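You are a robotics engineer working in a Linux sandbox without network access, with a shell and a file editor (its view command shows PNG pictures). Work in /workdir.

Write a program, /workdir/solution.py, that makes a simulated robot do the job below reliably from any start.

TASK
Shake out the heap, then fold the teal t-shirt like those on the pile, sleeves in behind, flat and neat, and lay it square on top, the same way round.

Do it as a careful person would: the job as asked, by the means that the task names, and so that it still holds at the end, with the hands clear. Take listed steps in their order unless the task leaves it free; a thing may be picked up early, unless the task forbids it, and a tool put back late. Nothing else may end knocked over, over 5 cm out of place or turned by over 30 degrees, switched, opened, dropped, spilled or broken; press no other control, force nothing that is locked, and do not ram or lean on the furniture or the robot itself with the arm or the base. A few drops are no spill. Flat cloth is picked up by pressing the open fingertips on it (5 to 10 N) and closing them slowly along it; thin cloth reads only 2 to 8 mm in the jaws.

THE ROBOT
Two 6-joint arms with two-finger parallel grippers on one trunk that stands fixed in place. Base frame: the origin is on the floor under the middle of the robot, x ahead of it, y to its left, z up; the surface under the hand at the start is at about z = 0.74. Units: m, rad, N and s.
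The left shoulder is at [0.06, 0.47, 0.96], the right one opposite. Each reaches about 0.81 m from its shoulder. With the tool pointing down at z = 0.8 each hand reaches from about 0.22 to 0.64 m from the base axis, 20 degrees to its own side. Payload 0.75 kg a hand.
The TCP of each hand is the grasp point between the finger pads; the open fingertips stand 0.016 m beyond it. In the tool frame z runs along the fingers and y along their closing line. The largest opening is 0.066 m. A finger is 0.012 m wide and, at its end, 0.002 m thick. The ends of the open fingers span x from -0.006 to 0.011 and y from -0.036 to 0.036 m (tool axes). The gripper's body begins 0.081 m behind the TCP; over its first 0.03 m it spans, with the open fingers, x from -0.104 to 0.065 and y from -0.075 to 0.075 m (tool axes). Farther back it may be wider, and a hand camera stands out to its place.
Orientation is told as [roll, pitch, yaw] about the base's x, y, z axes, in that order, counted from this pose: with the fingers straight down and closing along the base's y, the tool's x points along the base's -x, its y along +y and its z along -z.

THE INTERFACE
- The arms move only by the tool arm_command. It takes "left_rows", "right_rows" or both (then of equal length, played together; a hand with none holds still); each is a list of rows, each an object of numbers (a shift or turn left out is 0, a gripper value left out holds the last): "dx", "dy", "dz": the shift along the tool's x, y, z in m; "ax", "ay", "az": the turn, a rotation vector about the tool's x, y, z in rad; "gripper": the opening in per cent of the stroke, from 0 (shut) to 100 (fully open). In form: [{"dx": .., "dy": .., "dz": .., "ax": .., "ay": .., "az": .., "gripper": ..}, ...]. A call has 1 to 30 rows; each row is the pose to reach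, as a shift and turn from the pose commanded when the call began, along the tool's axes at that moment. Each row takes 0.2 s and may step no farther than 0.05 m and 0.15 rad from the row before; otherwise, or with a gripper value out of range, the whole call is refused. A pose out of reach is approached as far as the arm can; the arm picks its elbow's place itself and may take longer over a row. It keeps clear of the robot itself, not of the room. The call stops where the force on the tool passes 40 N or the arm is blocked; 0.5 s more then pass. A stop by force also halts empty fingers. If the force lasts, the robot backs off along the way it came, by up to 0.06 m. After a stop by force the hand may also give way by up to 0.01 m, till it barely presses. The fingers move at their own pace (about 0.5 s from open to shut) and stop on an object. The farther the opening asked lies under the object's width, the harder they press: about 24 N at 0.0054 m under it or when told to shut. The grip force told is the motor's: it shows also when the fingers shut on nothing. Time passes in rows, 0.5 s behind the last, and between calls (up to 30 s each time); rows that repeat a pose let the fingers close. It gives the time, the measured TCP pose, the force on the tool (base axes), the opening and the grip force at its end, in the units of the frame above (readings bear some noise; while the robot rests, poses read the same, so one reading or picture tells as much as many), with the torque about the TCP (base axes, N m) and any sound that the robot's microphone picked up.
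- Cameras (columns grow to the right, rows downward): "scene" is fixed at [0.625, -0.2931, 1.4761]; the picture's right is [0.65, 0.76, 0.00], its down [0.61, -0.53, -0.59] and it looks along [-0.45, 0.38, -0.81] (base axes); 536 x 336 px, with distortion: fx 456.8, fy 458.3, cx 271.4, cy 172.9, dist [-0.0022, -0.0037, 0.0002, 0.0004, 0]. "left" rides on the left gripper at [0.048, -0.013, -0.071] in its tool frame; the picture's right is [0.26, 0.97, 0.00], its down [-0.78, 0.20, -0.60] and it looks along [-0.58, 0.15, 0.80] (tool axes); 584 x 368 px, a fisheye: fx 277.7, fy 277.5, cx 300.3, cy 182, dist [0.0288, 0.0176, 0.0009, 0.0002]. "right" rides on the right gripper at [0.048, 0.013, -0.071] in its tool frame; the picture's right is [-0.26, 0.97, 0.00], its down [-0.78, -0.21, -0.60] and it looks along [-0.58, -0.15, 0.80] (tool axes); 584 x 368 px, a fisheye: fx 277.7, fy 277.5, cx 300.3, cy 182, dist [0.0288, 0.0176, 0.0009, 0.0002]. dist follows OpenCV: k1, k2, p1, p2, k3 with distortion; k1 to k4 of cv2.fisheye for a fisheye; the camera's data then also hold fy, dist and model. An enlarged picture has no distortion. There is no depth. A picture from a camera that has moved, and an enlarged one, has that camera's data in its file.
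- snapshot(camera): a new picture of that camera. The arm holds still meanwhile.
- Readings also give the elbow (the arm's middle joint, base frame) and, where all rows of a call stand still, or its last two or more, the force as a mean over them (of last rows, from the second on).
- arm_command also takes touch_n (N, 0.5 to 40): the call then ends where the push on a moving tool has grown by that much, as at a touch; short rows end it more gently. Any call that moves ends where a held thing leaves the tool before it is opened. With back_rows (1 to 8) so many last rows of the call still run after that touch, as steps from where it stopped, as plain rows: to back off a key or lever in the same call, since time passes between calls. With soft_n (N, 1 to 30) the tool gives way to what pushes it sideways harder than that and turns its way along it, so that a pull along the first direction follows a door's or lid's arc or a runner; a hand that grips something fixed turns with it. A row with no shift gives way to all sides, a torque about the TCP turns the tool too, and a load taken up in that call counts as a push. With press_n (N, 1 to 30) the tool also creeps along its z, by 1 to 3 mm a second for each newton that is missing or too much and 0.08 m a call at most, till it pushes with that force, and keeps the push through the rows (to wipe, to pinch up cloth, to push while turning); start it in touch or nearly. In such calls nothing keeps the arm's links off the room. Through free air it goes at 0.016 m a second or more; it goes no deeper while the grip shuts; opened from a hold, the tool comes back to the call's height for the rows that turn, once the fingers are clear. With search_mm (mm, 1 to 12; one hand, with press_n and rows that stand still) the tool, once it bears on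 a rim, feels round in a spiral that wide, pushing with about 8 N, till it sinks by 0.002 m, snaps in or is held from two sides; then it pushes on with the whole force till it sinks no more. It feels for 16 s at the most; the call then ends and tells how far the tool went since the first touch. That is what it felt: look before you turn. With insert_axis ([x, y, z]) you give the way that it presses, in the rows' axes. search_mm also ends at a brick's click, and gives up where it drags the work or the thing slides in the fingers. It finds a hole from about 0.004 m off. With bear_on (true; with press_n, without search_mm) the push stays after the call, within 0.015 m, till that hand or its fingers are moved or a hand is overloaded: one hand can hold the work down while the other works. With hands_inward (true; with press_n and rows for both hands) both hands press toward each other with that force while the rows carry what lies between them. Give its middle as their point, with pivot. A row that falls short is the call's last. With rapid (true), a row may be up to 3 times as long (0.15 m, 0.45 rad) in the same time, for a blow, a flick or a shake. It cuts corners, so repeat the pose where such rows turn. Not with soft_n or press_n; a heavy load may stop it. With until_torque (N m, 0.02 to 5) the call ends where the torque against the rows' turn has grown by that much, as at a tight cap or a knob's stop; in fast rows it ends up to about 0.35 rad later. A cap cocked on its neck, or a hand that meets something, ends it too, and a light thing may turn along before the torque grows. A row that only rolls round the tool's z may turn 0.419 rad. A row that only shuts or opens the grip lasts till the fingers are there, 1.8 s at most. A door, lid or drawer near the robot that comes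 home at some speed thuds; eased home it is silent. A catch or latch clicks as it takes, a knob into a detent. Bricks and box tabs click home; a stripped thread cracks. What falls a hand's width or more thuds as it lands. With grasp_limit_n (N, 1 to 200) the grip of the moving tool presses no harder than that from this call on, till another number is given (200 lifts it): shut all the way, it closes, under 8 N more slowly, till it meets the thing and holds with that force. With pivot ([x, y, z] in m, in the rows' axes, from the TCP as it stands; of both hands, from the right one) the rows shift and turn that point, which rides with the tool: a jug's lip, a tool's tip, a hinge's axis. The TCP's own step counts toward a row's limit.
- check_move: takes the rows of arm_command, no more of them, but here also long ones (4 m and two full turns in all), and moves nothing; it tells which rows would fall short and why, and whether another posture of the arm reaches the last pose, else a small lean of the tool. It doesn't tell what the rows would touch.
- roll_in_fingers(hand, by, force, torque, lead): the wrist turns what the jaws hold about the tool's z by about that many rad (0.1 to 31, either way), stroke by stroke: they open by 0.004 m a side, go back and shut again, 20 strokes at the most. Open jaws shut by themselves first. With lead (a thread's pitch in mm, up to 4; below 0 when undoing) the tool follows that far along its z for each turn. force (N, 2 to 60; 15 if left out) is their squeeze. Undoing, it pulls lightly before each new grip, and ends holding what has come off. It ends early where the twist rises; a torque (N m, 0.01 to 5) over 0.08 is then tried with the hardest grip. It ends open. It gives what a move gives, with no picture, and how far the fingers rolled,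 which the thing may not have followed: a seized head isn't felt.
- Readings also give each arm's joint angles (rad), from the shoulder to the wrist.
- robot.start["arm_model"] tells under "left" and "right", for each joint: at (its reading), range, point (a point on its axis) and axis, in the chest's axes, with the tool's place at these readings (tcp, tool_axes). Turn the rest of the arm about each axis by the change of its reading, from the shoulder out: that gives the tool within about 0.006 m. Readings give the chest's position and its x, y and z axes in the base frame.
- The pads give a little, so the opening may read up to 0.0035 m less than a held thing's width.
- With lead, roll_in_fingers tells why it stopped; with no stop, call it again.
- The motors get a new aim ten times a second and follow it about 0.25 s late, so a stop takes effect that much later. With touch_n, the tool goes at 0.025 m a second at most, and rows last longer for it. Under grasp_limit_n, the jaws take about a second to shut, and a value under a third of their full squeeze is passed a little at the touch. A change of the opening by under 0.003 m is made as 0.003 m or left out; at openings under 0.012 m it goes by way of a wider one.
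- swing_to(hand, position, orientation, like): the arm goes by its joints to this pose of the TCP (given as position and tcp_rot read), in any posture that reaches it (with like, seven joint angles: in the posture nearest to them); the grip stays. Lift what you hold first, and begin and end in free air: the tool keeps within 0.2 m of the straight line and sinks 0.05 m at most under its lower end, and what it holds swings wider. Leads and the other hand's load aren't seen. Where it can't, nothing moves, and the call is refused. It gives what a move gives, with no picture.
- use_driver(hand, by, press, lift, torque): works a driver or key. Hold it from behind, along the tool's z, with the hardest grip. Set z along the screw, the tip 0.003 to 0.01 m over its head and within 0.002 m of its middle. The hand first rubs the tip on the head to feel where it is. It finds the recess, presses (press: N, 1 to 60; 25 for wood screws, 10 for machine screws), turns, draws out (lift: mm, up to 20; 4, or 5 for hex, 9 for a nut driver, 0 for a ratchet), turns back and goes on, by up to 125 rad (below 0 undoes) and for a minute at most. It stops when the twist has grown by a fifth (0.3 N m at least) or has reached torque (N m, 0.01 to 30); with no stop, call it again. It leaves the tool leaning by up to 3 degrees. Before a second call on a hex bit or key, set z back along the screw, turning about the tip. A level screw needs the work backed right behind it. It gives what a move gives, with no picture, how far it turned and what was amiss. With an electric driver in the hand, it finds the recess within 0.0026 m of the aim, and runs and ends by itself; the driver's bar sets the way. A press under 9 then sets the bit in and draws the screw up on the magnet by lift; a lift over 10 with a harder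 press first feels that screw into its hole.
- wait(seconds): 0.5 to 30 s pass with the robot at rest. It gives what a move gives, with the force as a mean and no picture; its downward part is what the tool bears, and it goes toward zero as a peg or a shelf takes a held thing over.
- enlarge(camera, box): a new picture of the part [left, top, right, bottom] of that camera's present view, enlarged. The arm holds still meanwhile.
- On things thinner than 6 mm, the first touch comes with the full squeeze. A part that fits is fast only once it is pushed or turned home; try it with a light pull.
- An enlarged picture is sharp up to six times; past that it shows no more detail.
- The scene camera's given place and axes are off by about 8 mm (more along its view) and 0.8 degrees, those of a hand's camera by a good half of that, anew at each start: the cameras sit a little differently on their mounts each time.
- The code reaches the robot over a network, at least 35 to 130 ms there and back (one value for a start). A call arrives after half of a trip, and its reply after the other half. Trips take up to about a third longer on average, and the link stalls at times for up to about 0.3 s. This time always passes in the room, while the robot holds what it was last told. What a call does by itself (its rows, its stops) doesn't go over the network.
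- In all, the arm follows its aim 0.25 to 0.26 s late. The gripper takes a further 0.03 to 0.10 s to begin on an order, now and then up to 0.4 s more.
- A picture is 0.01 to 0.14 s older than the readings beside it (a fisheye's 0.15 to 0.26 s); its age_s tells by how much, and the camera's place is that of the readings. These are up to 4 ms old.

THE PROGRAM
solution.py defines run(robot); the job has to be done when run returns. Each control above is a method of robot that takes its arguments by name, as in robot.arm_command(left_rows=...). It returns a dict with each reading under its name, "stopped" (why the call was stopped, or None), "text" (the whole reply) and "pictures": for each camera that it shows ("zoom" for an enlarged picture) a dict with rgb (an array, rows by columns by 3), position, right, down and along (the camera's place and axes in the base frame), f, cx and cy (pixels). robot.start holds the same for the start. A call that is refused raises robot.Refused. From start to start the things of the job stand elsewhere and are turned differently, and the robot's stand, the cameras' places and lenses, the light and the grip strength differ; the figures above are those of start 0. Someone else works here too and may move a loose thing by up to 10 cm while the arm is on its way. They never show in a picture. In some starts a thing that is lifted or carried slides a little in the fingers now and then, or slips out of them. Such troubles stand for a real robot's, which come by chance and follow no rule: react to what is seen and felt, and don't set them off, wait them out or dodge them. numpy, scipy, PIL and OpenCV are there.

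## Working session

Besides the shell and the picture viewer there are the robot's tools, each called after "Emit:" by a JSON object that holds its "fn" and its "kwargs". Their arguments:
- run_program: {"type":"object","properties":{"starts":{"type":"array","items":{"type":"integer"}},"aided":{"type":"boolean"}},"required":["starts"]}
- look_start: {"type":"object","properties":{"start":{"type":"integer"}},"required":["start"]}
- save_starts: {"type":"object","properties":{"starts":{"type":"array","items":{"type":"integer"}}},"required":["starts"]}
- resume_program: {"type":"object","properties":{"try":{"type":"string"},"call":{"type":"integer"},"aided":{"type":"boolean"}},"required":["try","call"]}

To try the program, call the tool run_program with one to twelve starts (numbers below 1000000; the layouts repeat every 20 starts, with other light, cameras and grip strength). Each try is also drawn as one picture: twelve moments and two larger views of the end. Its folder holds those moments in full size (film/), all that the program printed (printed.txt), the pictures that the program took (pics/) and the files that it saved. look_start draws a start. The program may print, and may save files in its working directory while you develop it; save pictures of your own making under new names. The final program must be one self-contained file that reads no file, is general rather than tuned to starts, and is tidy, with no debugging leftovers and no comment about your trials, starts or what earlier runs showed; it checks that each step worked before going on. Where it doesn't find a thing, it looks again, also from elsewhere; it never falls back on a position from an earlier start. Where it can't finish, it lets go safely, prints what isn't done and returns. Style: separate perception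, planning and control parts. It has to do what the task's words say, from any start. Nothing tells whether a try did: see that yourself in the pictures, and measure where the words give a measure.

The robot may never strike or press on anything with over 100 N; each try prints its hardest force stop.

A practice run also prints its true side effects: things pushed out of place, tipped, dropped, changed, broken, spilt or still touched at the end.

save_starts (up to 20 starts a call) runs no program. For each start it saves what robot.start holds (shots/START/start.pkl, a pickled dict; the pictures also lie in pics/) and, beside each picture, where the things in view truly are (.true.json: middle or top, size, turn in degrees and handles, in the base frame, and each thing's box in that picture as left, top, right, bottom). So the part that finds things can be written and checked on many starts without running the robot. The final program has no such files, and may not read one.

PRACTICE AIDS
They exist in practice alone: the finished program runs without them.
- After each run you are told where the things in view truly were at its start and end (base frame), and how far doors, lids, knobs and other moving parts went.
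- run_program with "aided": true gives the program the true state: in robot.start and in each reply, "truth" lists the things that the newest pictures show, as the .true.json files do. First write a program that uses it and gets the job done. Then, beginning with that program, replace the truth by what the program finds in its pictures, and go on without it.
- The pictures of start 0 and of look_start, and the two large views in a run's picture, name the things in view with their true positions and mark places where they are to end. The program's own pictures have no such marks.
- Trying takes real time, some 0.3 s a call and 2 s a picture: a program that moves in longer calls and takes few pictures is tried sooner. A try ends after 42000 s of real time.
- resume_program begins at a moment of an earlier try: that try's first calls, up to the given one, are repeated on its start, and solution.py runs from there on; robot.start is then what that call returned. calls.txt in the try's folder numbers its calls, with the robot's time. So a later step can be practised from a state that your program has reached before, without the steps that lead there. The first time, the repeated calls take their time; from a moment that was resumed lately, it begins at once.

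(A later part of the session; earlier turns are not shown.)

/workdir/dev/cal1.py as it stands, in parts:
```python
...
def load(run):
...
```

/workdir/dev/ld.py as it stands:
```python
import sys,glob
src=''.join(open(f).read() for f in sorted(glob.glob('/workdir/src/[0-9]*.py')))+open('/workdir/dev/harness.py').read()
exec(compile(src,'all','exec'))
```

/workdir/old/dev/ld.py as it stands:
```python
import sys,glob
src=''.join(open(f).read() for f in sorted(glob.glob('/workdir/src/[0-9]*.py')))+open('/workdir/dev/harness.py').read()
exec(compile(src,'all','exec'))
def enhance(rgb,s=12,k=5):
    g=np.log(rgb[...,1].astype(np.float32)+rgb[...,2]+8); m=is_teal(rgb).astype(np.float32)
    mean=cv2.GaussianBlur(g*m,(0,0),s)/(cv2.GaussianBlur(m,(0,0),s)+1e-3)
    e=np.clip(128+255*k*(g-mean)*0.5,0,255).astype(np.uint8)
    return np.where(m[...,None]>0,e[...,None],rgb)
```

View /workdir/m.png

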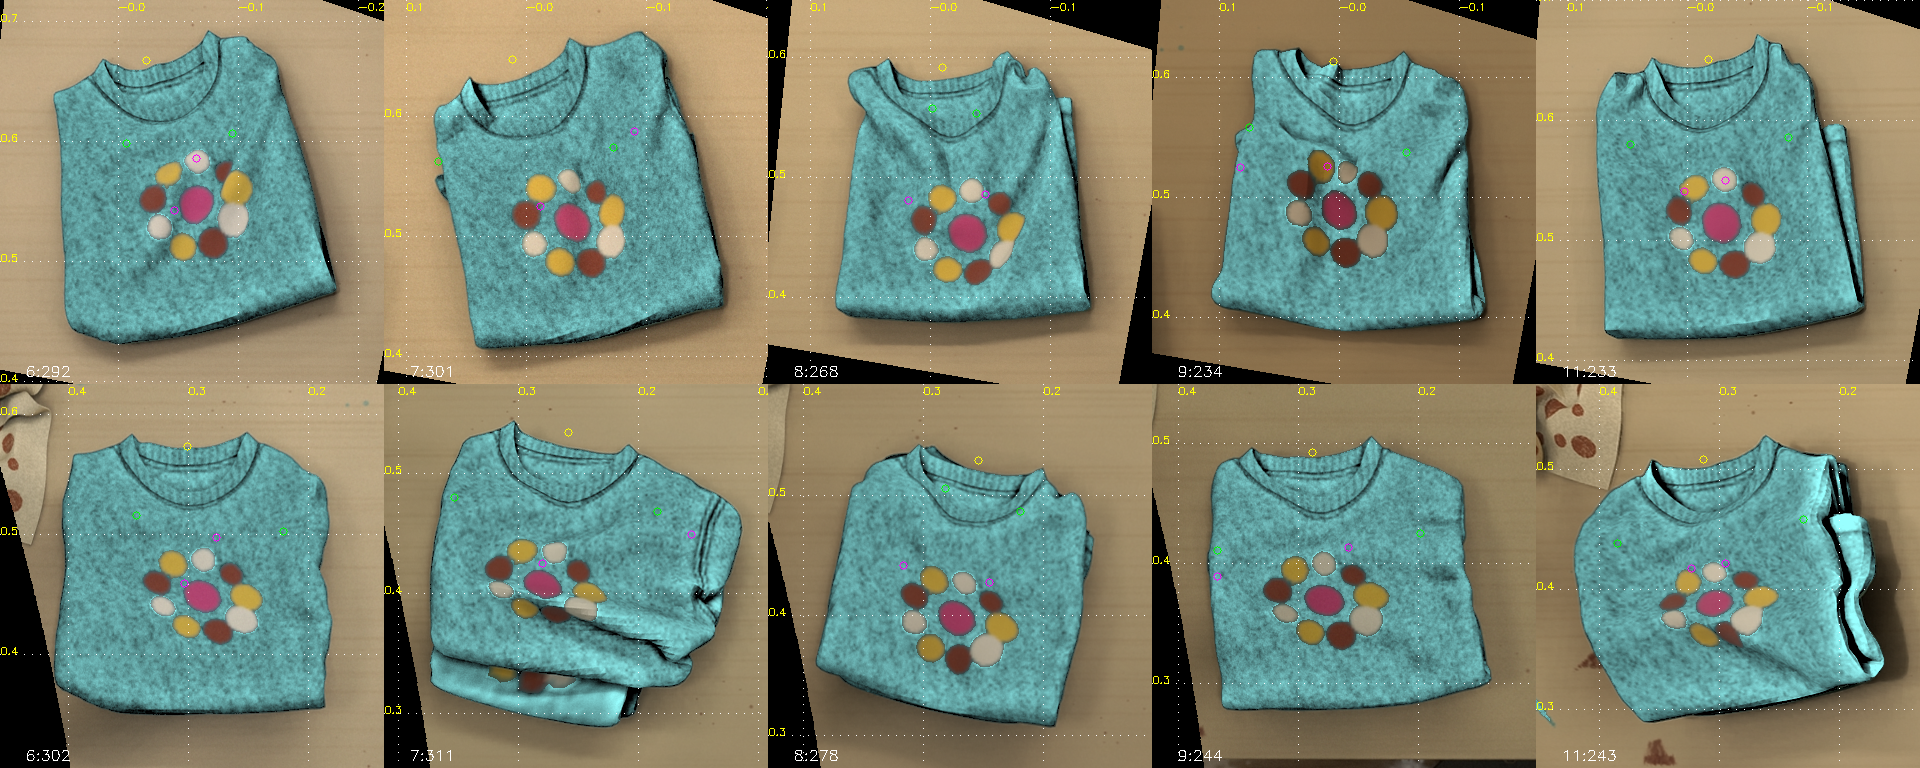

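```bash
cd /workdir && cat src/10_kin.py && cat > /tmp/j.py <<'EOF'
import pickle,sys
f=open(f'/workdir/runs/{sys.argv[1]}/log.pkl','rb'); a,b=int(sys.argv[2]),int(sys.argv[3])
while True:
    try: n,name,k,o=pickle.load(f)
    except EOFError: break
    if a<=n<=b: print(n,name,o.get('clock'),[(h[0],o.get(h+'_joint angles'),o.get(h+'_position'),o.get(h+'_tcp_rot')) for h in ('left','right') if h+'_rows' in k])
EOF
python3 /tmp/j.py 035_start0 46 51; python3 /tmp/j.py 035_start10 120 122; python3 /tmp/j.py 035_start6 46 51
```

```text
import contextlib

import cv2
import numpy as np
from scipy import ndimage
from scipy.optimize import least_squares
from scipy.spatial.transform import Rotation

TABLE_Z = 0.74
HANDS = ("left", "right")


class Trouble(Exception):
    """A step did not work out."""


# ======================================================================================
# Geometry and kinematics
# ======================================================================================

TOOL_DOWN = np.diag([-1.0, 1.0, -1.0])
TIP = 0.016  # the fingertips stand this far beyond the TCP
UP = np.array([0.0, 0.0, 1.0])


def unit(v):
    v = np.asarray(v, float)
    return v / max(np.linalg.norm(v), 1e-12)


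def heading(v):
    return float(np.arctan2(v[1], v[0]))


def direction(angle):
    return np.array([np.cos(angle), np.sin(angle)])


def normal(v):
    """The plane vector v turned a quarter turn to the left."""
    return np.array([-v[1], v[0]])


def wrap(angle, period=2 * np.pi):
    return (angle + period / 2) % period - period / 2


def above(xy, height):
    return np.array([xy[0], xy[1], TABLE_Z + height])


def rot_y(a):
    c, s = np.cos(a), np.sin(a)
    return np.array([[c, 0, s], [0, 1, 0], [-s, 0, c]])


def rot_z(a):
    c, s = np.cos(a), np.sin(a)
    return np.array([[c, -s, 0], [s, c, 0], [0, 0, 1]])


def rot_about(vector):
    return cv2.Rodrigues(np.asarray(vector, float))[0]


def rot_vector(matrix):
    return Rotation.from_matrix(matrix).as_rotvec()


def tool_axes(yaw, lean=0.0):
    """Fingers down, leaning toward the heading yaw, closing level and across it."""
    return rot_z(yaw) @ rot_y(-lean) @ TOOL_DOWN


class Linkage:
    """Kinematics of one arm. A pose is the place of the fingertips and the tool axes."""

    UPPER, CRANK, FOREARM, HAND = 0.3, 0.06, 0.3, 0.1997 + TIP
    JOINTS = [0, 1, 3, 4, 5, 6]  # the readings that belong to real joints
    LOW = np.array([-2.9, -1.7, 0.5, -2.6, 0.12, -2.95])
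    HIGH = np.array([2.9, 1.19, 3.0, 2.6, 2.08, 2.95])

    def __init__(self, hand):
        self.sense = -1.0 if hand == "left" else 1.0
        self.shoulder = np.array([0.06, -0.47 * self.sense, 0.96])

    def frames(self, q):
        """Elbow, wrist, fingertips and tool axes at the joint angles q."""
        upper = rot_z(self.sense * q[0]) @ rot_y(q[1])
        elbow = self.shoulder + upper @ [self.CRANK, 0, self.UPPER]
        fore = upper @ rot_y(q[2])
        wrist = elbow + fore[:, 2] * self.FOREARM
        axes = fore @ rot_z(self.sense * q[3]) @ rot_y(q[4]) @ rot_z(self.sense * q[5])
        return elbow, wrist, wrist + axes[:, 2] * self.HAND, axes

    def forward(self, q):
        return self.frames(q)[2:]

    def inverse(self, position, axes):
        w = position - axes[:, 2] * self.HAND - self.shoulder
        upper, crank = np.hypot(self.UPPER, self.CRANK), np.arctan2(self.CRANK, self.UPPER)
        cosine = (w @ w - upper ** 2 - self.FOREARM ** 2) / (2 * upper * self.FOREARM)
        bend = np.arccos(np.clip(cosine, -1, 1))
        rise = np.arctan2(np.hypot(w[0], w[1]), w[2]) - np.arctan2(
            self.FOREARM * np.sin(bend), upper + self.FOREARM * np.cos(bend))
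        yaw = heading(w)
        m = (rot_z(yaw) @ rot_y(rise + bend)).T @ axes
        return np.array([self.sense * yaw, rise - crank, bend + crank,
                         self.sense * np.arctan2(m[1, 2], m[0, 2]),
                         np.arccos(np.clip(m[2, 2], -1, 1)),
                         self.sense * np.arctan2(m[2, 1], -m[2, 0])])

    def reaches(self, position, axes):
        q = self.inverse(position, axes)
        return bool(np.all(q > self.LOW) and np.all(q < self.HIGH))

    def lean_to_reach(self, position, axes):
        """The tool axes, leaned away from the shoulder just as far as the position needs."""
        def stretched(candidate):
            q = self.inverse(position, candidate)
            return q[2] < self.LOW[2] or q[1] > self.HIGH[1] or q[4] > self.HIGH[4]

        if not stretched(axes):
            return axes
        outward = unit(position - self.shoulder)
        turn = unit(np.cross(axes[:, 2], outward)) * np.arccos(axes[:, 2] @ outward)
        low, high = 0.0, next((share for share in np.arange(0.1, 0.95, 0.1)
                               if not stretched(rot_about(turn * share) @ axes)), 0.7)
        for _ in range(8):
            middle = (low + high) / 2
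            low, high = (middle, high) if stretched(rot_about(turn * middle) @ axes) else (low, middle)
        return rot_about(turn * high) @ axes

    def give(self, point):
        """How far the fingertips at this point of the table yield to each newton from below."""
        return 0.0042 * float(np.sum((point - self.shoulder[:2]) ** 2))

    def sag(self, q):
        """How far the soft shoulder and elbow yield to the weight of the arm."""
        elbow, wrist, tip, _ = self.frames(q)
        outward = np.append(direction(self.sense * q[0]), 0)
        levers = np.array([(self.shoulder + elbow) / 2, (elbow + wrist) / 2,
                           wrist + 0.417 * (tip - wrist)]) @ outward
        weights = np.array([7.8, 5.9, 7.4])
        at_shoulder = weights @ (levers - self.shoulder @ outward)
        at_elbow = weights[1:] @ (levers[1:] - elbow @ outward)
        return np.array([0, 0.0034 * at_shoulder, 0.0022 * at_elbow, 0, 0, 0])


LINKAGE = {hand: Linkage(hand) for hand in HANDS}
46 arm_command 73.0 [('r', [0.648, 0.838, 0.0, 1.285, -0.019, 1.033, -0.01], [0.4727, -0.1617, 0.7598], [-0.017, 0.014, 0.668])]
47 arm_command 74.0 [('r', [0.649, 0.838, 0.0, 1.285, -0.017, 1.03, -0.01], [0.4728, -0.1601, 0.7599], [-0.014, 0.011, 0.668])]
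48 arm_command 76.4 [('r', [0.796, 0.456, 0.0, 0.044, -0.024, 1.477, -0.014], [0.4217, -0.1071, 1.3885], [-0.059, -1.167, 0.834])]
49 arm_command 81.5 [('r', [0.805, 0.466, 0.0, 0.059, -0.026, 1.452, -0.014], [0.4258, -0.098, 1.3823], [-0.064, -1.164, 0.847])]
50 arm_command 83.4 [('r', [0.757, 0.756, 0.0, 0.08, -0.023, 2.201, 0.045], [0.4203, -0.1341, 1.1405], [-0.012, -0.106, 0.698])]
51 arm_command 85.2 [('l', [0.051, -0.394, 0.0, 1.695, 0.03, 1.824, 0.019], [0.2915, 0.4526, 1.1407], [-0.028, -0.019, -0.038])]
120 arm_command 190.6 [('l', [1.107, 0.597, 0.0, 1.447, 0.059, 1.086, 1.29], [0.269, 0.0295, 0.838], [-0.025, 0.046, 0.209]), ('r', [0.761, 0.265, 0.0, 2.009, -0.009, 0.848, -0.93], [0.3281, -0.2166, 0.8402], [-0.019, -0.007, 1.697])]
121 arm_command 193.1 [('l', [0.473, 0.031, 0.0, 0.452, 0.787, 1.681, 2.344], [0.2831, 0.1978, 1.4386], [-0.721, 0.97, 0.962]), ('r', [0.623, 0.075, 0.0, 0.293, 0.496, 1.848, 2.417], [0.2727, -0.2049, 1.4228], [0.632, 0.805, -1.142])]
122 arm_command 194.9 [('l', [0.471, 0.03, 0.0, 0.459, 0.791, 1.677, 2.346], [0.2835, 0.1975, 1.4384], [-0.716, 0.975, 0.967]), ('r', [0.621, 0.096, 0.0, 0.246, 0.497, 1.871, 2.435], [0.2727, -0.2055, 1.4235], [0.627, 0.806, -1.152])]
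46 arm_command 75.0 [('r', [0.632, 0.798, 0.0, 1.361, 0.04, 0.988, 0.03], [0.4634, -0.1666, 0.7603], [0.033, 0.007, 0.58])]
47 arm_command 76.8 [('r', [0.632, 0.799, 0.0, 1.361, 0.044, 0.979, 0.026], [0.4642, -0.1647, 0.7601], [0.036, -0.002, 0.581])]
48 arm_command 79.2 [('r', [0.773, 0.159, 0.0, 0.583, 0.052, 1.185, 0.028], [0.408, -0.1167, 1.3986], [0.176, -1.211, 0.637])]
49 arm_command 82.7 [('r', [0.785, 0.171, 0.0, 0.581, 0.047, 1.171, 0.035], [0.4087, -0.1089, 1.3961], [0.189, -1.213, 0.63])]
50 arm_command 86.3 [('r', [-0.099, 0.394, 0.0, 2.072, 0.04, 0.691, 0.023], [0.4139, -0.5001, 0.7805], [0.024, 0.014, -0.155])]
51 arm_command 87.1 [('r', [-0.103, 0.454, 0.0, 2.072, 0.04, 0.627, 0.021], [0.415, -0.5022, 0.7587], [0.023, 0.011, -0.159])]
```

```bash
cd /workdir && F=""; for s in 1 2 4 9; do F="$F $(ls runs/035_start$s/views_* | tail -n 7 | tr '\n' ' ')"; done; echo $F; python3 dev/sheet.py 0.7 5 $(ls runs/035_start1/views_* | tail -n 4) $(ls runs/035_start2/views_* | tail -n 1) $(ls runs/035_start4/views_* | tail -n 3) $(ls runs/035_start10/views_* | tail -n 2) $(ls runs/035_start9/views_* | tail -n 9 | head -n 7)
```

```text
runs/035_start1/views_120.pkl runs/035_start1/views_138.pkl runs/035_start1/views_155.pkl runs/035_start1/views_172.pkl runs/035_start1/views_189.pkl runs/035_start1/views_207.pkl runs/035_start1/views_226.pkl runs/035_start2/views_058.pkl runs/035_start2/views_072.pkl runs/035_start2/views_089.pkl runs/035_start2/views_106.pkl runs/035_start2/views_123.pkl runs/035_start2/views_139.pkl runs/035_start2/views_157.pkl runs/035_start4/views_073.pkl runs/035_start4/views_090.pkl runs/035_start4/views_107.pkl runs/035_start4/views_124.pkl runs/035_start4/views_141.pkl runs/035_start4/views_159.pkl runs/035_start4/views_178.pkl runs/035_start9/views_165.pkl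 runs/035_start9/views_176.pkl runs/035_start9/views_187.pkl runs/035_start9/views_204.pkl runs/035_start9/views_221.pkl runs/035_start9/views_234.pkl runs/035_start9/views_244.pkl
17 (1512, 1890, 3)
```

View /workdir/m.png

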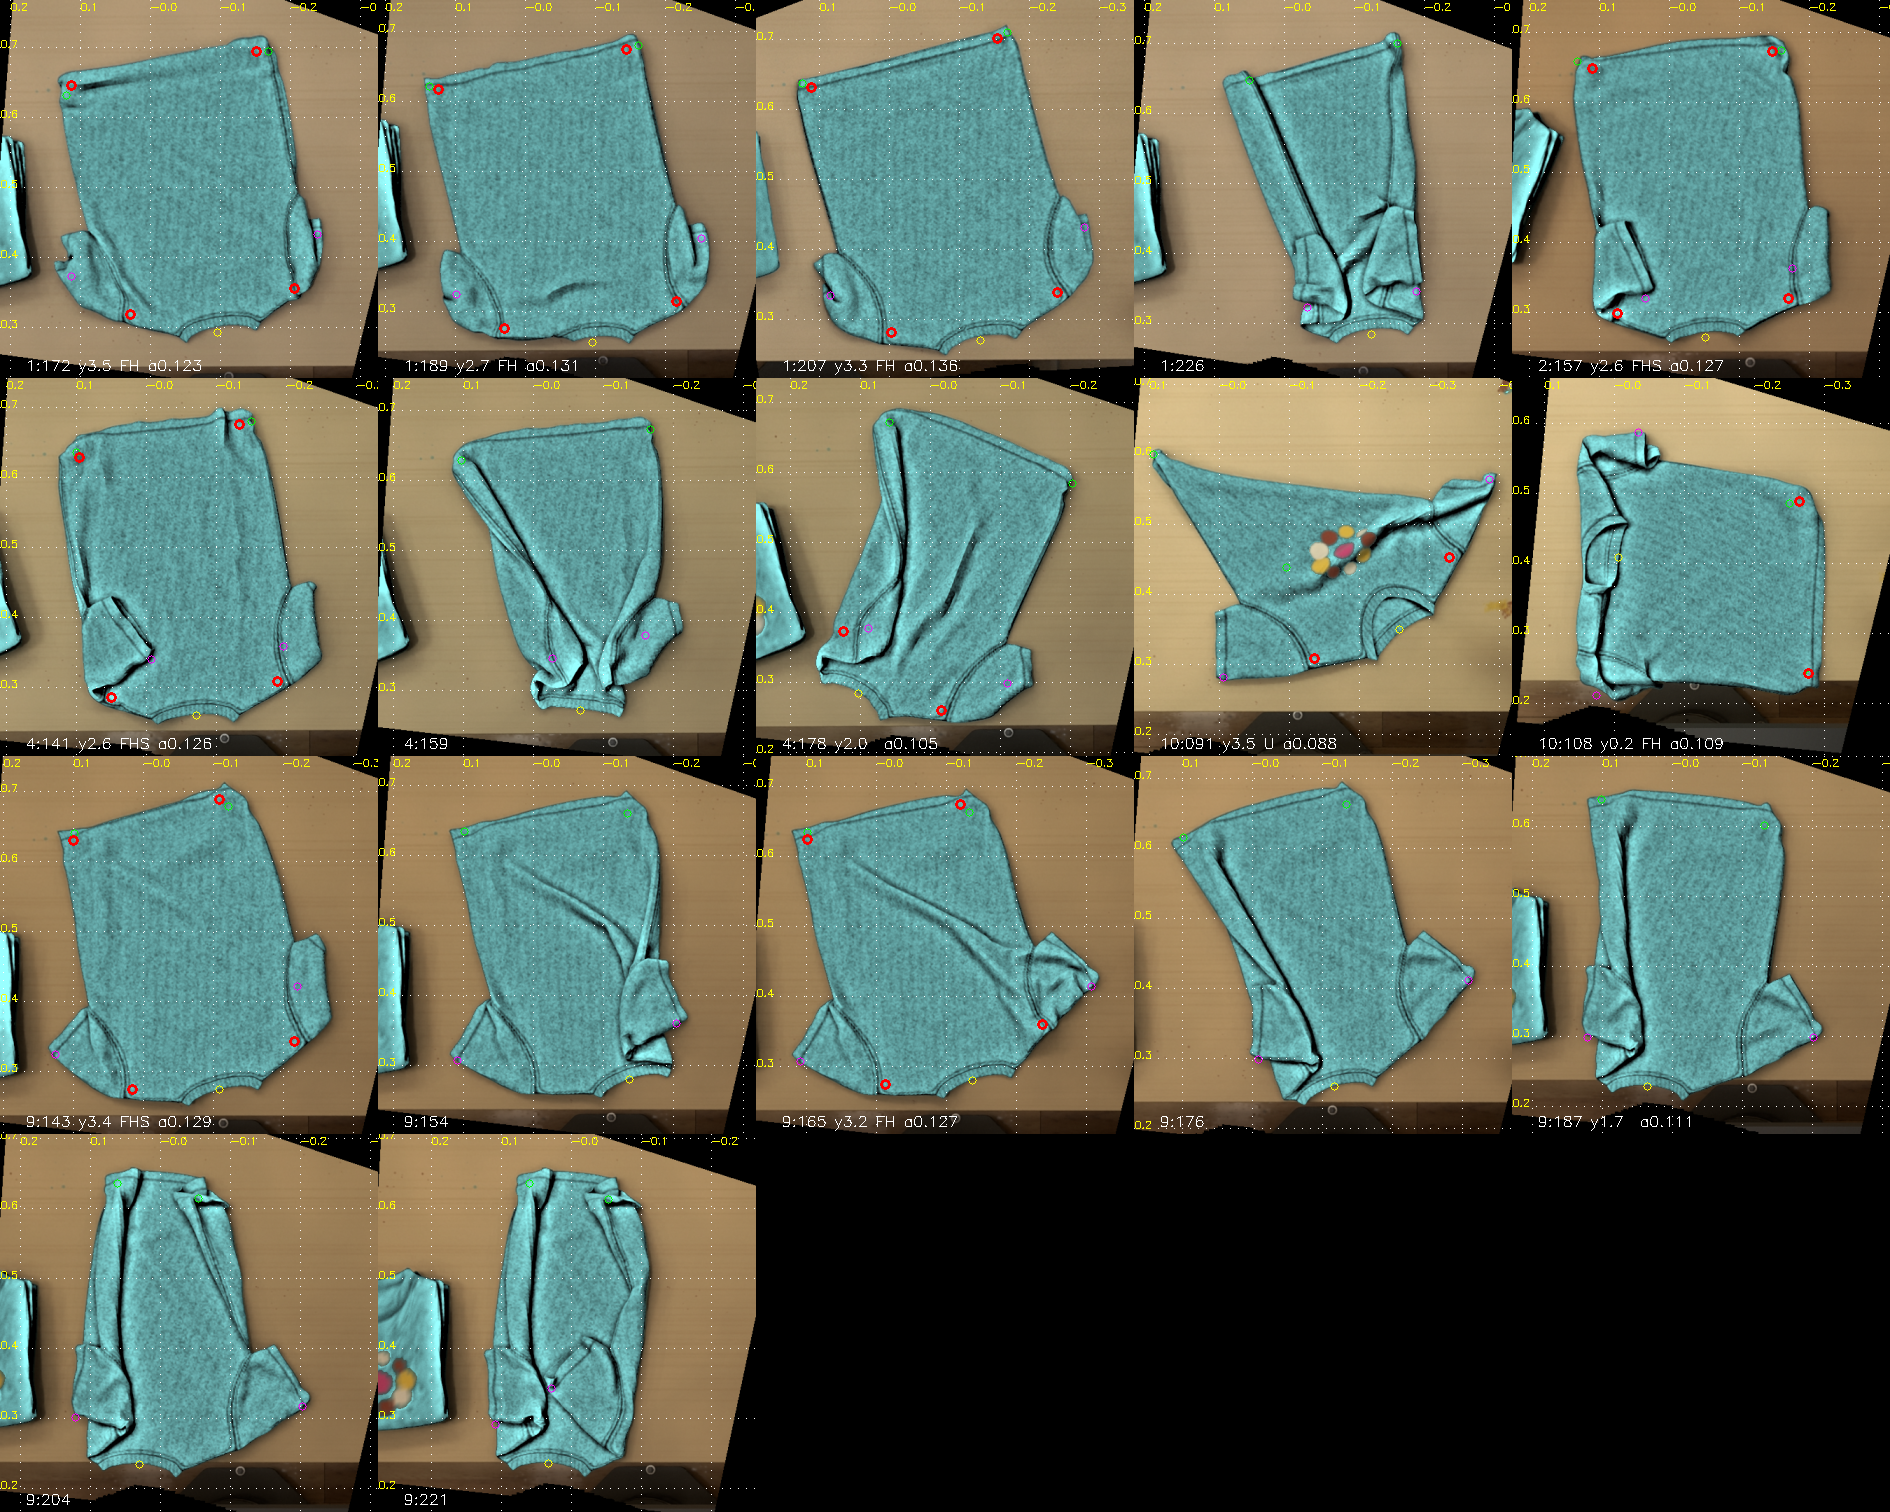

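```bash
cd /workdir && for s in 6 7 8 9 11; do echo == $s; grep LOOK runs/035_start$s/log.txt | tail -n 8 | sed -E 's/pile.*truth//; s/\[\(.*//' | tr '\n' ';'; echo; done; cat dev/hmap.py; for s in 1 2 3 4 5 6 7 8 9 10 11; do echo "== $s: $(grep -E '# (HANG|LAY|TROUBLE|STROKE)' runs/035_start$s/log.txt | awk '{printf "%s ", ($2=="LAY"?$3:$2)}')"; done
```

```text
== 6
  # LOOK 188 area 0.1345  [0.9, 0.766, [0.25, -0.051, 0.742]] ;  # LOOK 205 area 0.1363  [0.92, 0.765, [0.261, -0.073, 0.742]] ;  # LOOK 224 area 0.0959  [0.66, 0.796, [0.296, -0.055, 0.742]] ;  # LOOK 242 area 0.1364  [0.92, 0.765, [0.265, -0.049, 0.742]] ;  # LOOK 260 area 0.1045  [0.73, 0.773, [0.27, -0.044, 0.746]] ;  # LOOK 278 area 0.0766  [0.54, 0.778, [0.269, -0.045, 0.742]] ;  # LOOK 292 area 0.045  [0.33, 0.777, [0.667, -0.024, 0.746]] ;  # LOOK 302 area 0.0465  [0.33, 0.821, [0.573, 0.3, 0.787]] ;
== 7
  # LOOK 191 area 0.1066  [0.73, 0.778, [0.349, -0.075, 0.747]] ;  # LOOK 208 area 0.1282  [0.87, 0.766, [0.271, -0.078, 0.742]] ;  # LOOK 227 area 0.095  [0.66, 0.783, [0.291, -0.062, 0.742]] ;  # LOOK 246 area 0.1326  [0.9, 0.766, [0.274, -0.077, 0.742]] ;  # LOOK 265 area 0.0859  [0.6, 0.779, [0.265, -0.086, 0.742]] ;  # LOOK 287 area 0.0818  [0.57, 0.778, [0.265, -0.086, 0.742]] ;  # LOOK 301 area 0.0459  [0.34, 0.776, [0.647, 0.011, 0.742]] ;  # LOOK 311 area 0.0479  [0.32, 0.827, [0.534, 0.258, 0.777]] ;
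== 8
  # LOOK 160 area 0.1373  [0.93, 0.763, [0.244, -0.07, 0.742]] ;  # LOOK 177 area 0.1336  [0.9, 0.763, [0.246, -0.043, 0.742]] ;  # LOOK 196 area 0.0968  [0.67, 0.78, [0.263, -0.027, 0.742]] ;  # LOOK 216 area 0.1398  [0.94, 0.762, [0.229, -0.028, 0.743]] ;  # LOOK 235 area 0.1018  [0.71, 0.788, [0.234, -0.022, 0.742]] ;  # LOOK 253 area 0.0738  [0.51, 0.779, [0.235, -0.018, 0.742]] ;  # LOOK 268 area 0.0374  [0.27, 0.778, [0.591, -0.01, 0.742]] ;  # LOOK 278 area 0.039  [0.28, 0.825, [0.528, 0.254, 0.783]] ;
== 9
  # LOOK 154 area 0.1096  [0.75, 0.779, [0.28, -0.138, 0.743]] ;  # LOOK 165 area 0.1268  [0.87, 0.77, [0.28, -0.138, 0.743]] ;  # LOOK 176 area 0.1067  [0.75, 0.771, [0.259, -0.117, 0.743]] ;  # LOOK 187 area 0.1106  [0.76, 0.773, [0.227, 0.035, 0.743]] ;  # LOOK 204 area 0.0947  [0.66, 0.775, [0.233, 0.029, 0.743]] ;  # LOOK 221 area 0.08  [0.56, 0.774, [0.235, 0.033, 0.743]] ;  # LOOK 234 area 0.0404  [0.3, 0.782, [0.613, 0.005, 0.742]] ;  # LOOK 244 area 0.0434  [0.32, 0.826, [0.492, 0.288, 0.783]] ;
== 11
  # LOOK 128 area 0.1229  [0.85, 0.781, [0.267, -0.078, 0.762]] ;  # LOOK 146 area 0.1349  [0.92, 0.771, [0.252, -0.074, 0.742]] ;  # LOOK 163 area 0.0989  [0.69, 0.788, [0.289, -0.062, 0.742]] ;  # LOOK 182 area 0.1383  [0.94, 0.763, [0.257, -0.062, 0.742]] ;  # LOOK 201 area 0.0826  [0.57, 0.776, [0.253, -0.064, 0.742]] ;  # LOOK 219 area 0.0806  [0.56, 0.772, [0.259, -0.06, 0.742]] ;  # LOOK 233 area 0.0438  [0.32, 0.778, [0.65, -0.018, 0.744]] ;  # LOOK 243 area 0.0435  [0.3, 0.828, [0.508, 0.313, 0.785]] ;
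# usage: hmap.py cols files... : stereo height maps
exec(open('/workdir/dev/ld.py').read())
def hmap(V,g,lo,hi):
    H=np.arange(lo,hi,0.001); S=[]
    for h in H:
        P=[]
        for v in V:
            c,d=v.plan(g,h); L=np.log(c.sum(-1,dtype=np.float32)+12); P.append(np.clip(cv2.GaussianBlur(L,(0,0),0.8)-cv2.GaussianBlur(L,(0,0),3),-0.04,0.04))
        B=lambda a:cv2.GaussianBlur(a,(0,0),7); S.append(B(P[0]*P[1])/np.sqrt(B(P[0]**2)*B(P[1]**2)+1e-12))
    S=np.array(S); return H[S.argmax(0)],S.max(0)
def htile(f,half=None):
    V,c,p,t,x=load_look(f); cen=(x['outline'].min(0)+x['outline'].max(0))/2; h=half or float(os.environ.get('BOX',0.16)); g=Grid(cen[0]+np.array([-h,h]),cen[1]+np.array([-h,h]),0.001)
    base=0.042 if x['on_pile'] else 0; Z,s=hmap(V,g,base-0.005,base+0.06); im=cv2.applyColorMap(np.clip((Z-base)/0.05*255,0,255).astype(np.uint8),cv2.COLORMAP_JET); im[s<0.35]=40
    cv2.putText(im,f.split('/')[-2][4:]+':'+f[-7:-4]+(' top %.3f'%(t['top_z']-0.74-base) if t else ''),(5,15),0,0.5,(255,255,255))
    col=V[0].plan(g,base+min(x['height'],0.025))[0]; return np.vstack([im,col[...,::-1]])
if __name__=='__main__':
    I=[htile(f) for p in sys.argv[1:] for f in sorted(glob.glob(p))]; cv2.imwrite('m.png',np.hstack(I))
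== 1: HANG HANG ends HANG HANG ends shoulders hem shoulders hem STROKE STROKE STROKE STROKE TROUBLE 
== 2: HANG HANG ends shoulders shoulders shoulders hem STROKE STROKE TROUBLE 
== 3: HANG HANG ends shoulders shoulders TROUBLE HANG HANG ends HANG HANG ends shoulders 
== 4: HANG HANG ends shoulders shoulders hem STROKE STROKE STROKE STROKE STROKE STROKE TROUBLE 
== 5: HANG HANG ends shoulders hem shoulders TROUBLE HANG HANG ends shoulders TROUBLE HANG HANG 
== 6: HANG HANG ends shoulders shoulders shoulders hem hem shoulders hem STROKE STROKE STROKE STROKE STROKE STROKE STROKE STROKE 
== 7: HANG HANG ends HANG HANG ends shoulders shoulders hem STROKE STROKE STROKE STROKE STROKE STROKE STROKE STROKE 
== 8: HANG HANG ends shoulders shoulders hem shoulders hem STROKE STROKE STROKE STROKE STROKE STROKE STROKE STROKE 
== 9: HANG HANG ends shoulders shoulders hem STROKE STROKE STROKE STROKE STROKE STROKE STROKE STROKE 
== 10: HANG HANG ends shoulders shoulders TROUBLE 
== 11: HANG HANG ends shoulders shoulders hem STROKE STROKE STROKE STROKE STROKE STROKE STROKE STROKE 
```

```bash
cd /workdir && python3 - <<'EOF'
import cv2,glob,numpy as np
I=[]
for s in (6,7,8,9,11):
    f=sorted(glob.glob(f'runs/035_start{s}/film/*'))
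    print(f[-4:])
EOF
ls runs/035_start6/ runs/035_start6/pics | head -60
```

```text
['runs/035_start6/film/08_250s.png', 'runs/035_start6/film/09_312s.png', 'runs/035_start6/film/10_366s.png', 'runs/035_start6/film/11_449s.png']
['runs/035_start7/film/08_283s.png', 'runs/035_start7/film/09_334s.png', 'runs/035_start7/film/10_418s.png', 'runs/035_start7/film/11_498s.png']
['runs/035_start8/film/08_240s.png', 'runs/035_start8/film/09_283s.png', 'runs/035_start8/film/10_352s.png', 'runs/035_start8/film/11_404s.png']
['runs/035_start9/film/08_211s.png', 'runs/035_start9/film/09_263s.png', 'runs/035_start9/film/10_308s.png', 'runs/035_start9/film/11_357s.png']
['runs/035_start11/film/08_227s.png', 'runs/035_start11/film/09_267s.png', 'runs/035_start11/film/10_332s.png', 'runs/035_start11/film/11_375s.png']
runs/035_start6/:
calls.txt
film
film.png
log.pkl
log.txt
pics
printed.txt
solution.py
state_104.pkl
state_121.pkl
state_137.pkl
state_154.pkl
state_171.pkl
state_188.pkl
state_205.pkl
state_224.pkl
state_242.pkl
state_260.pkl
state_278.pkl
state_292.pkl
state_302.pkl
state_44.pkl
state_58.pkl
state_72.pkl
state_88.pkl
views_044.pkl
views_058.pkl
views_072.pkl
views_088.pkl
views_104.pkl
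views_121.pkl
views_137.pkl
views_154.pkl
views_171.pkl
views_188.pkl
views_205.pkl
views_224.pkl
views_242.pkl
views_260.pkl
views_278.pkl
views_292.pkl
views_302.pkl

runs/035_start6/pics:
000_left.json
000_left.png
000_right.json
000_right.png
000_scene.json
000_scene.png
003_left.json
003_left.png
006_left.json
006_left.png
008_left.json
008_left.png
010_left.json
010_left.png
013_left.json
```

```bash
cd /workdir && for s in 3 5; do echo == $s; grep -B7 -A1 TROUBLE runs/035_start$s/log.txt | cut -c1-260; done; grep -h -c "left the tool" runs/03[3-5]*/log.txt | tr '\n' ' '
```

```text
== 3
113 arm_command t=192.0 real=2 rapid=True | l n=8 [0.5224, 0.0318, 0.8116] F=[-0.1, -1.0, 1.1] w=0.0329 | r n=8 [0.2781, 0.0427, 0.8196] F=[-0.1, 0.7, 0.8] w=0.033 
114 arm_command t=193.3 real=8  | l n=3 [0.5258, 0.0285, 0.755] F=[-4.4, 3.8, 8.6] w=0.0331 | r n=3 [0.2787, 0.0425, 0.7583] F=[-1.4, -1.0, 7.0] w=0.0332 
115 arm_command t=199.0 real=94 grasp_limit_n=25 | l n=1 [0.5256, 0.0252, 0.7545] F=[1.4, -1.4, 10.2] w=0.0048 | r n=1 [0.2786, 0.0432, 0.7583] F=[-1.3, -1.9, 6.2] w=0.0058 
  # pinched [([0.529, 0.015, 0.747], [1.4, -1.4, 10.2], 0.0048), ([0.282, 0.037, 0.741], [-1.3, -1.9, 6.2], 0.0058)]
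116 arm_command t=201.8 real=39 rapid=True | l n=10 [0.4006, 0.0123, 1.2143] F=[3.5, -4.5, 2.6] w=0.0035 | r n=10 [0.4593, -0.224, 1.2269] F=[-1.1, -0.4, -2.1] w=0.0034 
117 arm_command t=202.8 real=11  | l n=2 [0.398, 0.0185, 1.2105] F=[3.1, -4.8, 3.0] w=0.0036 | r n=2 [0.4604, -0.2284, 1.224] F=[3.3, 3.0, 3.5] w=0.0034 
118 arm_command t=205.3 real=29 touch_n=4 STOP=stopped in row 4 (left hand): the held thing left the tool; the commanded pose is now the measured one | l n=4 [0.3889, 0.054, 1.2126] F=[-0.2, -0.5, -0.3] w=0.0 | r n=4 [0.4707, -0.2645, 1.2221] F=[3.6, 1.6, 2.5]
  # TROUBLE <run_path>.Trouble: the cloth is not in the fingers
119 arm_command t=207.0 real=21 rapid=True | l n=5 [0.3046, 0.456, 1.1325] F=[1.3, 0.3, 1.6] w=0.0 
== 5
  # LAY shoulders {'left': [0.276, 0.06], 'right': [0.299, -0.182]} [0.096, 0.12, -1.0, 0.291, -0.054] [-1.086, 0.878]
130 arm_command t=213.5 real=2 rapid=True | l n=8 [0.277, 0.053, 0.8183] F=[0.2, -1.3, 1.0] w=0.033 | r n=8 [0.3077, -0.1804, 0.818] F=[0.7, 0.0, 0.9] w=0.033 
131 arm_command t=214.7 real=6  | l n=3 [0.2774, 0.0529, 0.7586] F=[-1.2, 2.3, 7.5] w=0.033 | r n=3 [0.3066, -0.1793, 0.7584] F=[0.4, 0.1, 1.4] w=0.033 
132 arm_command t=215.5 real=14  | r n=1 [0.3068, -0.1783, 0.7576] F=[-1.7, -1.8, 13.4] w=0.0328 
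133 arm_command t=221.1 real=113 grasp_limit_n=25 | l n=1 [0.2789, 0.0522, 0.7588] F=[-0.6, 0.4, 10.6] w=0.0062 | r n=1 [0.3076, -0.1776, 0.7576] F=[-0.6, -1.2, 13.6] w=0.0064 
  # pinched [([0.278, 0.056, 0.743], [-0.6, 0.4, 10.6], 0.0062), ([0.307, -0.178, 0.741], [-0.6, -1.2, 13.6], 0.0064)]
134 arm_command t=222.5 real=23 rapid=True STOP=stopped in row 3 (left hand): the held thing left the tool; the commanded pose is now the measured one | l n=9 [0.3159, 0.0499, 0.9087] F=[-0.2, 0.1, -1.6] w=0.0 | r n=9 [0.3405, -0.1759, 0.9089] F=[-0.3, 0.1, -0
  # TROUBLE <run_path>.Trouble: an arm was stopped on its way
135 arm_command t=224.1 real=19 rapid=True | l n=5 [0.3046, 0.4477, 1.1353] F=[1.4, 0.3, 1.0] w=0.0 
--
  # LAY shoulders {'left': [0.498, 0.096], 'right': [0.316, -0.059]} [-0.867, 0.12, -1.0, 0.291, -0.054] [-1.307, 0.413]
197 arm_command t=321.3 real=2 rapid=True | l n=8 [0.499, 0.0885, 0.8209] F=[-2.6, 0.9, 0.5] w=0.0328 | r n=8 [0.3177, -0.0546, 0.8193] F=[-0.1, 0.2, 1.9] w=0.033 
198 arm_command t=322.4 real=5  | l n=3 [0.5005, 0.0881, 0.7598] F=[-0.6, 0.8, 3.0] w=0.0328 | r n=3 [0.3181, -0.0547, 0.7576] F=[-1.1, -1.8, 5.7] w=0.033 
199 arm_command t=323.2 real=14  | l n=1 [0.5024, 0.0865, 0.7592] F=[-3.6, 4.5, 10.9] w=0.0325 
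200 arm_command t=328.8 real=77 grasp_limit_n=25 | l n=1 [0.5062, 0.0865, 0.7596] F=[-1.5, 1.6, 9.6] w=0.005 | r n=1 [0.3189, -0.0537, 0.758] F=[0.0, -1.8, 4.6] w=0.0053 
  # pinched [([0.504, 0.089, 0.743], [-1.5, 1.6, 9.6], 0.005), ([0.317, -0.056, 0.741], [0.0, -1.8, 4.6], 0.0053)]
201 arm_command t=330.2 real=19 rapid=True STOP=stopped in row 4 (right hand): the held thing left the tool; the commanded pose is now the measured one | l n=9 [0.4756, 0.0833, 0.9314] F=[-1.2, 1.1, -2.5] w=0.0045 | r n=9 [0.3591, -0.098, 0.9295] F=[-0.1, 0.2,
  # TROUBLE <run_path>.Trouble: an arm was stopped on its way
202 arm_command t=331.8 real=19 rapid=True | r n=5 [0.3025, -0.4522, 1.1343] F=[1.3, 0.8, 1.5] w=0.0 
0 0 0 0 0 0 0 0 0 0 0 0 0 0 0 0 0 0 1 0 2 0 0 0 0 
```

```bash
cd /workdir && python3 dev/sheet.py 0.5 7 $(ls runs/035_start3/views_* | tail -n +3) $(ls runs/035_start5/views_* | tail -n +3|head -n 9) $(ls runs/035_start6/views_* | tail -n +3|head -n 8) $(ls runs/035_start8/views_* | tail -n +4|head -n 6)
```

```text
34 (1350, 1890, 3)
```

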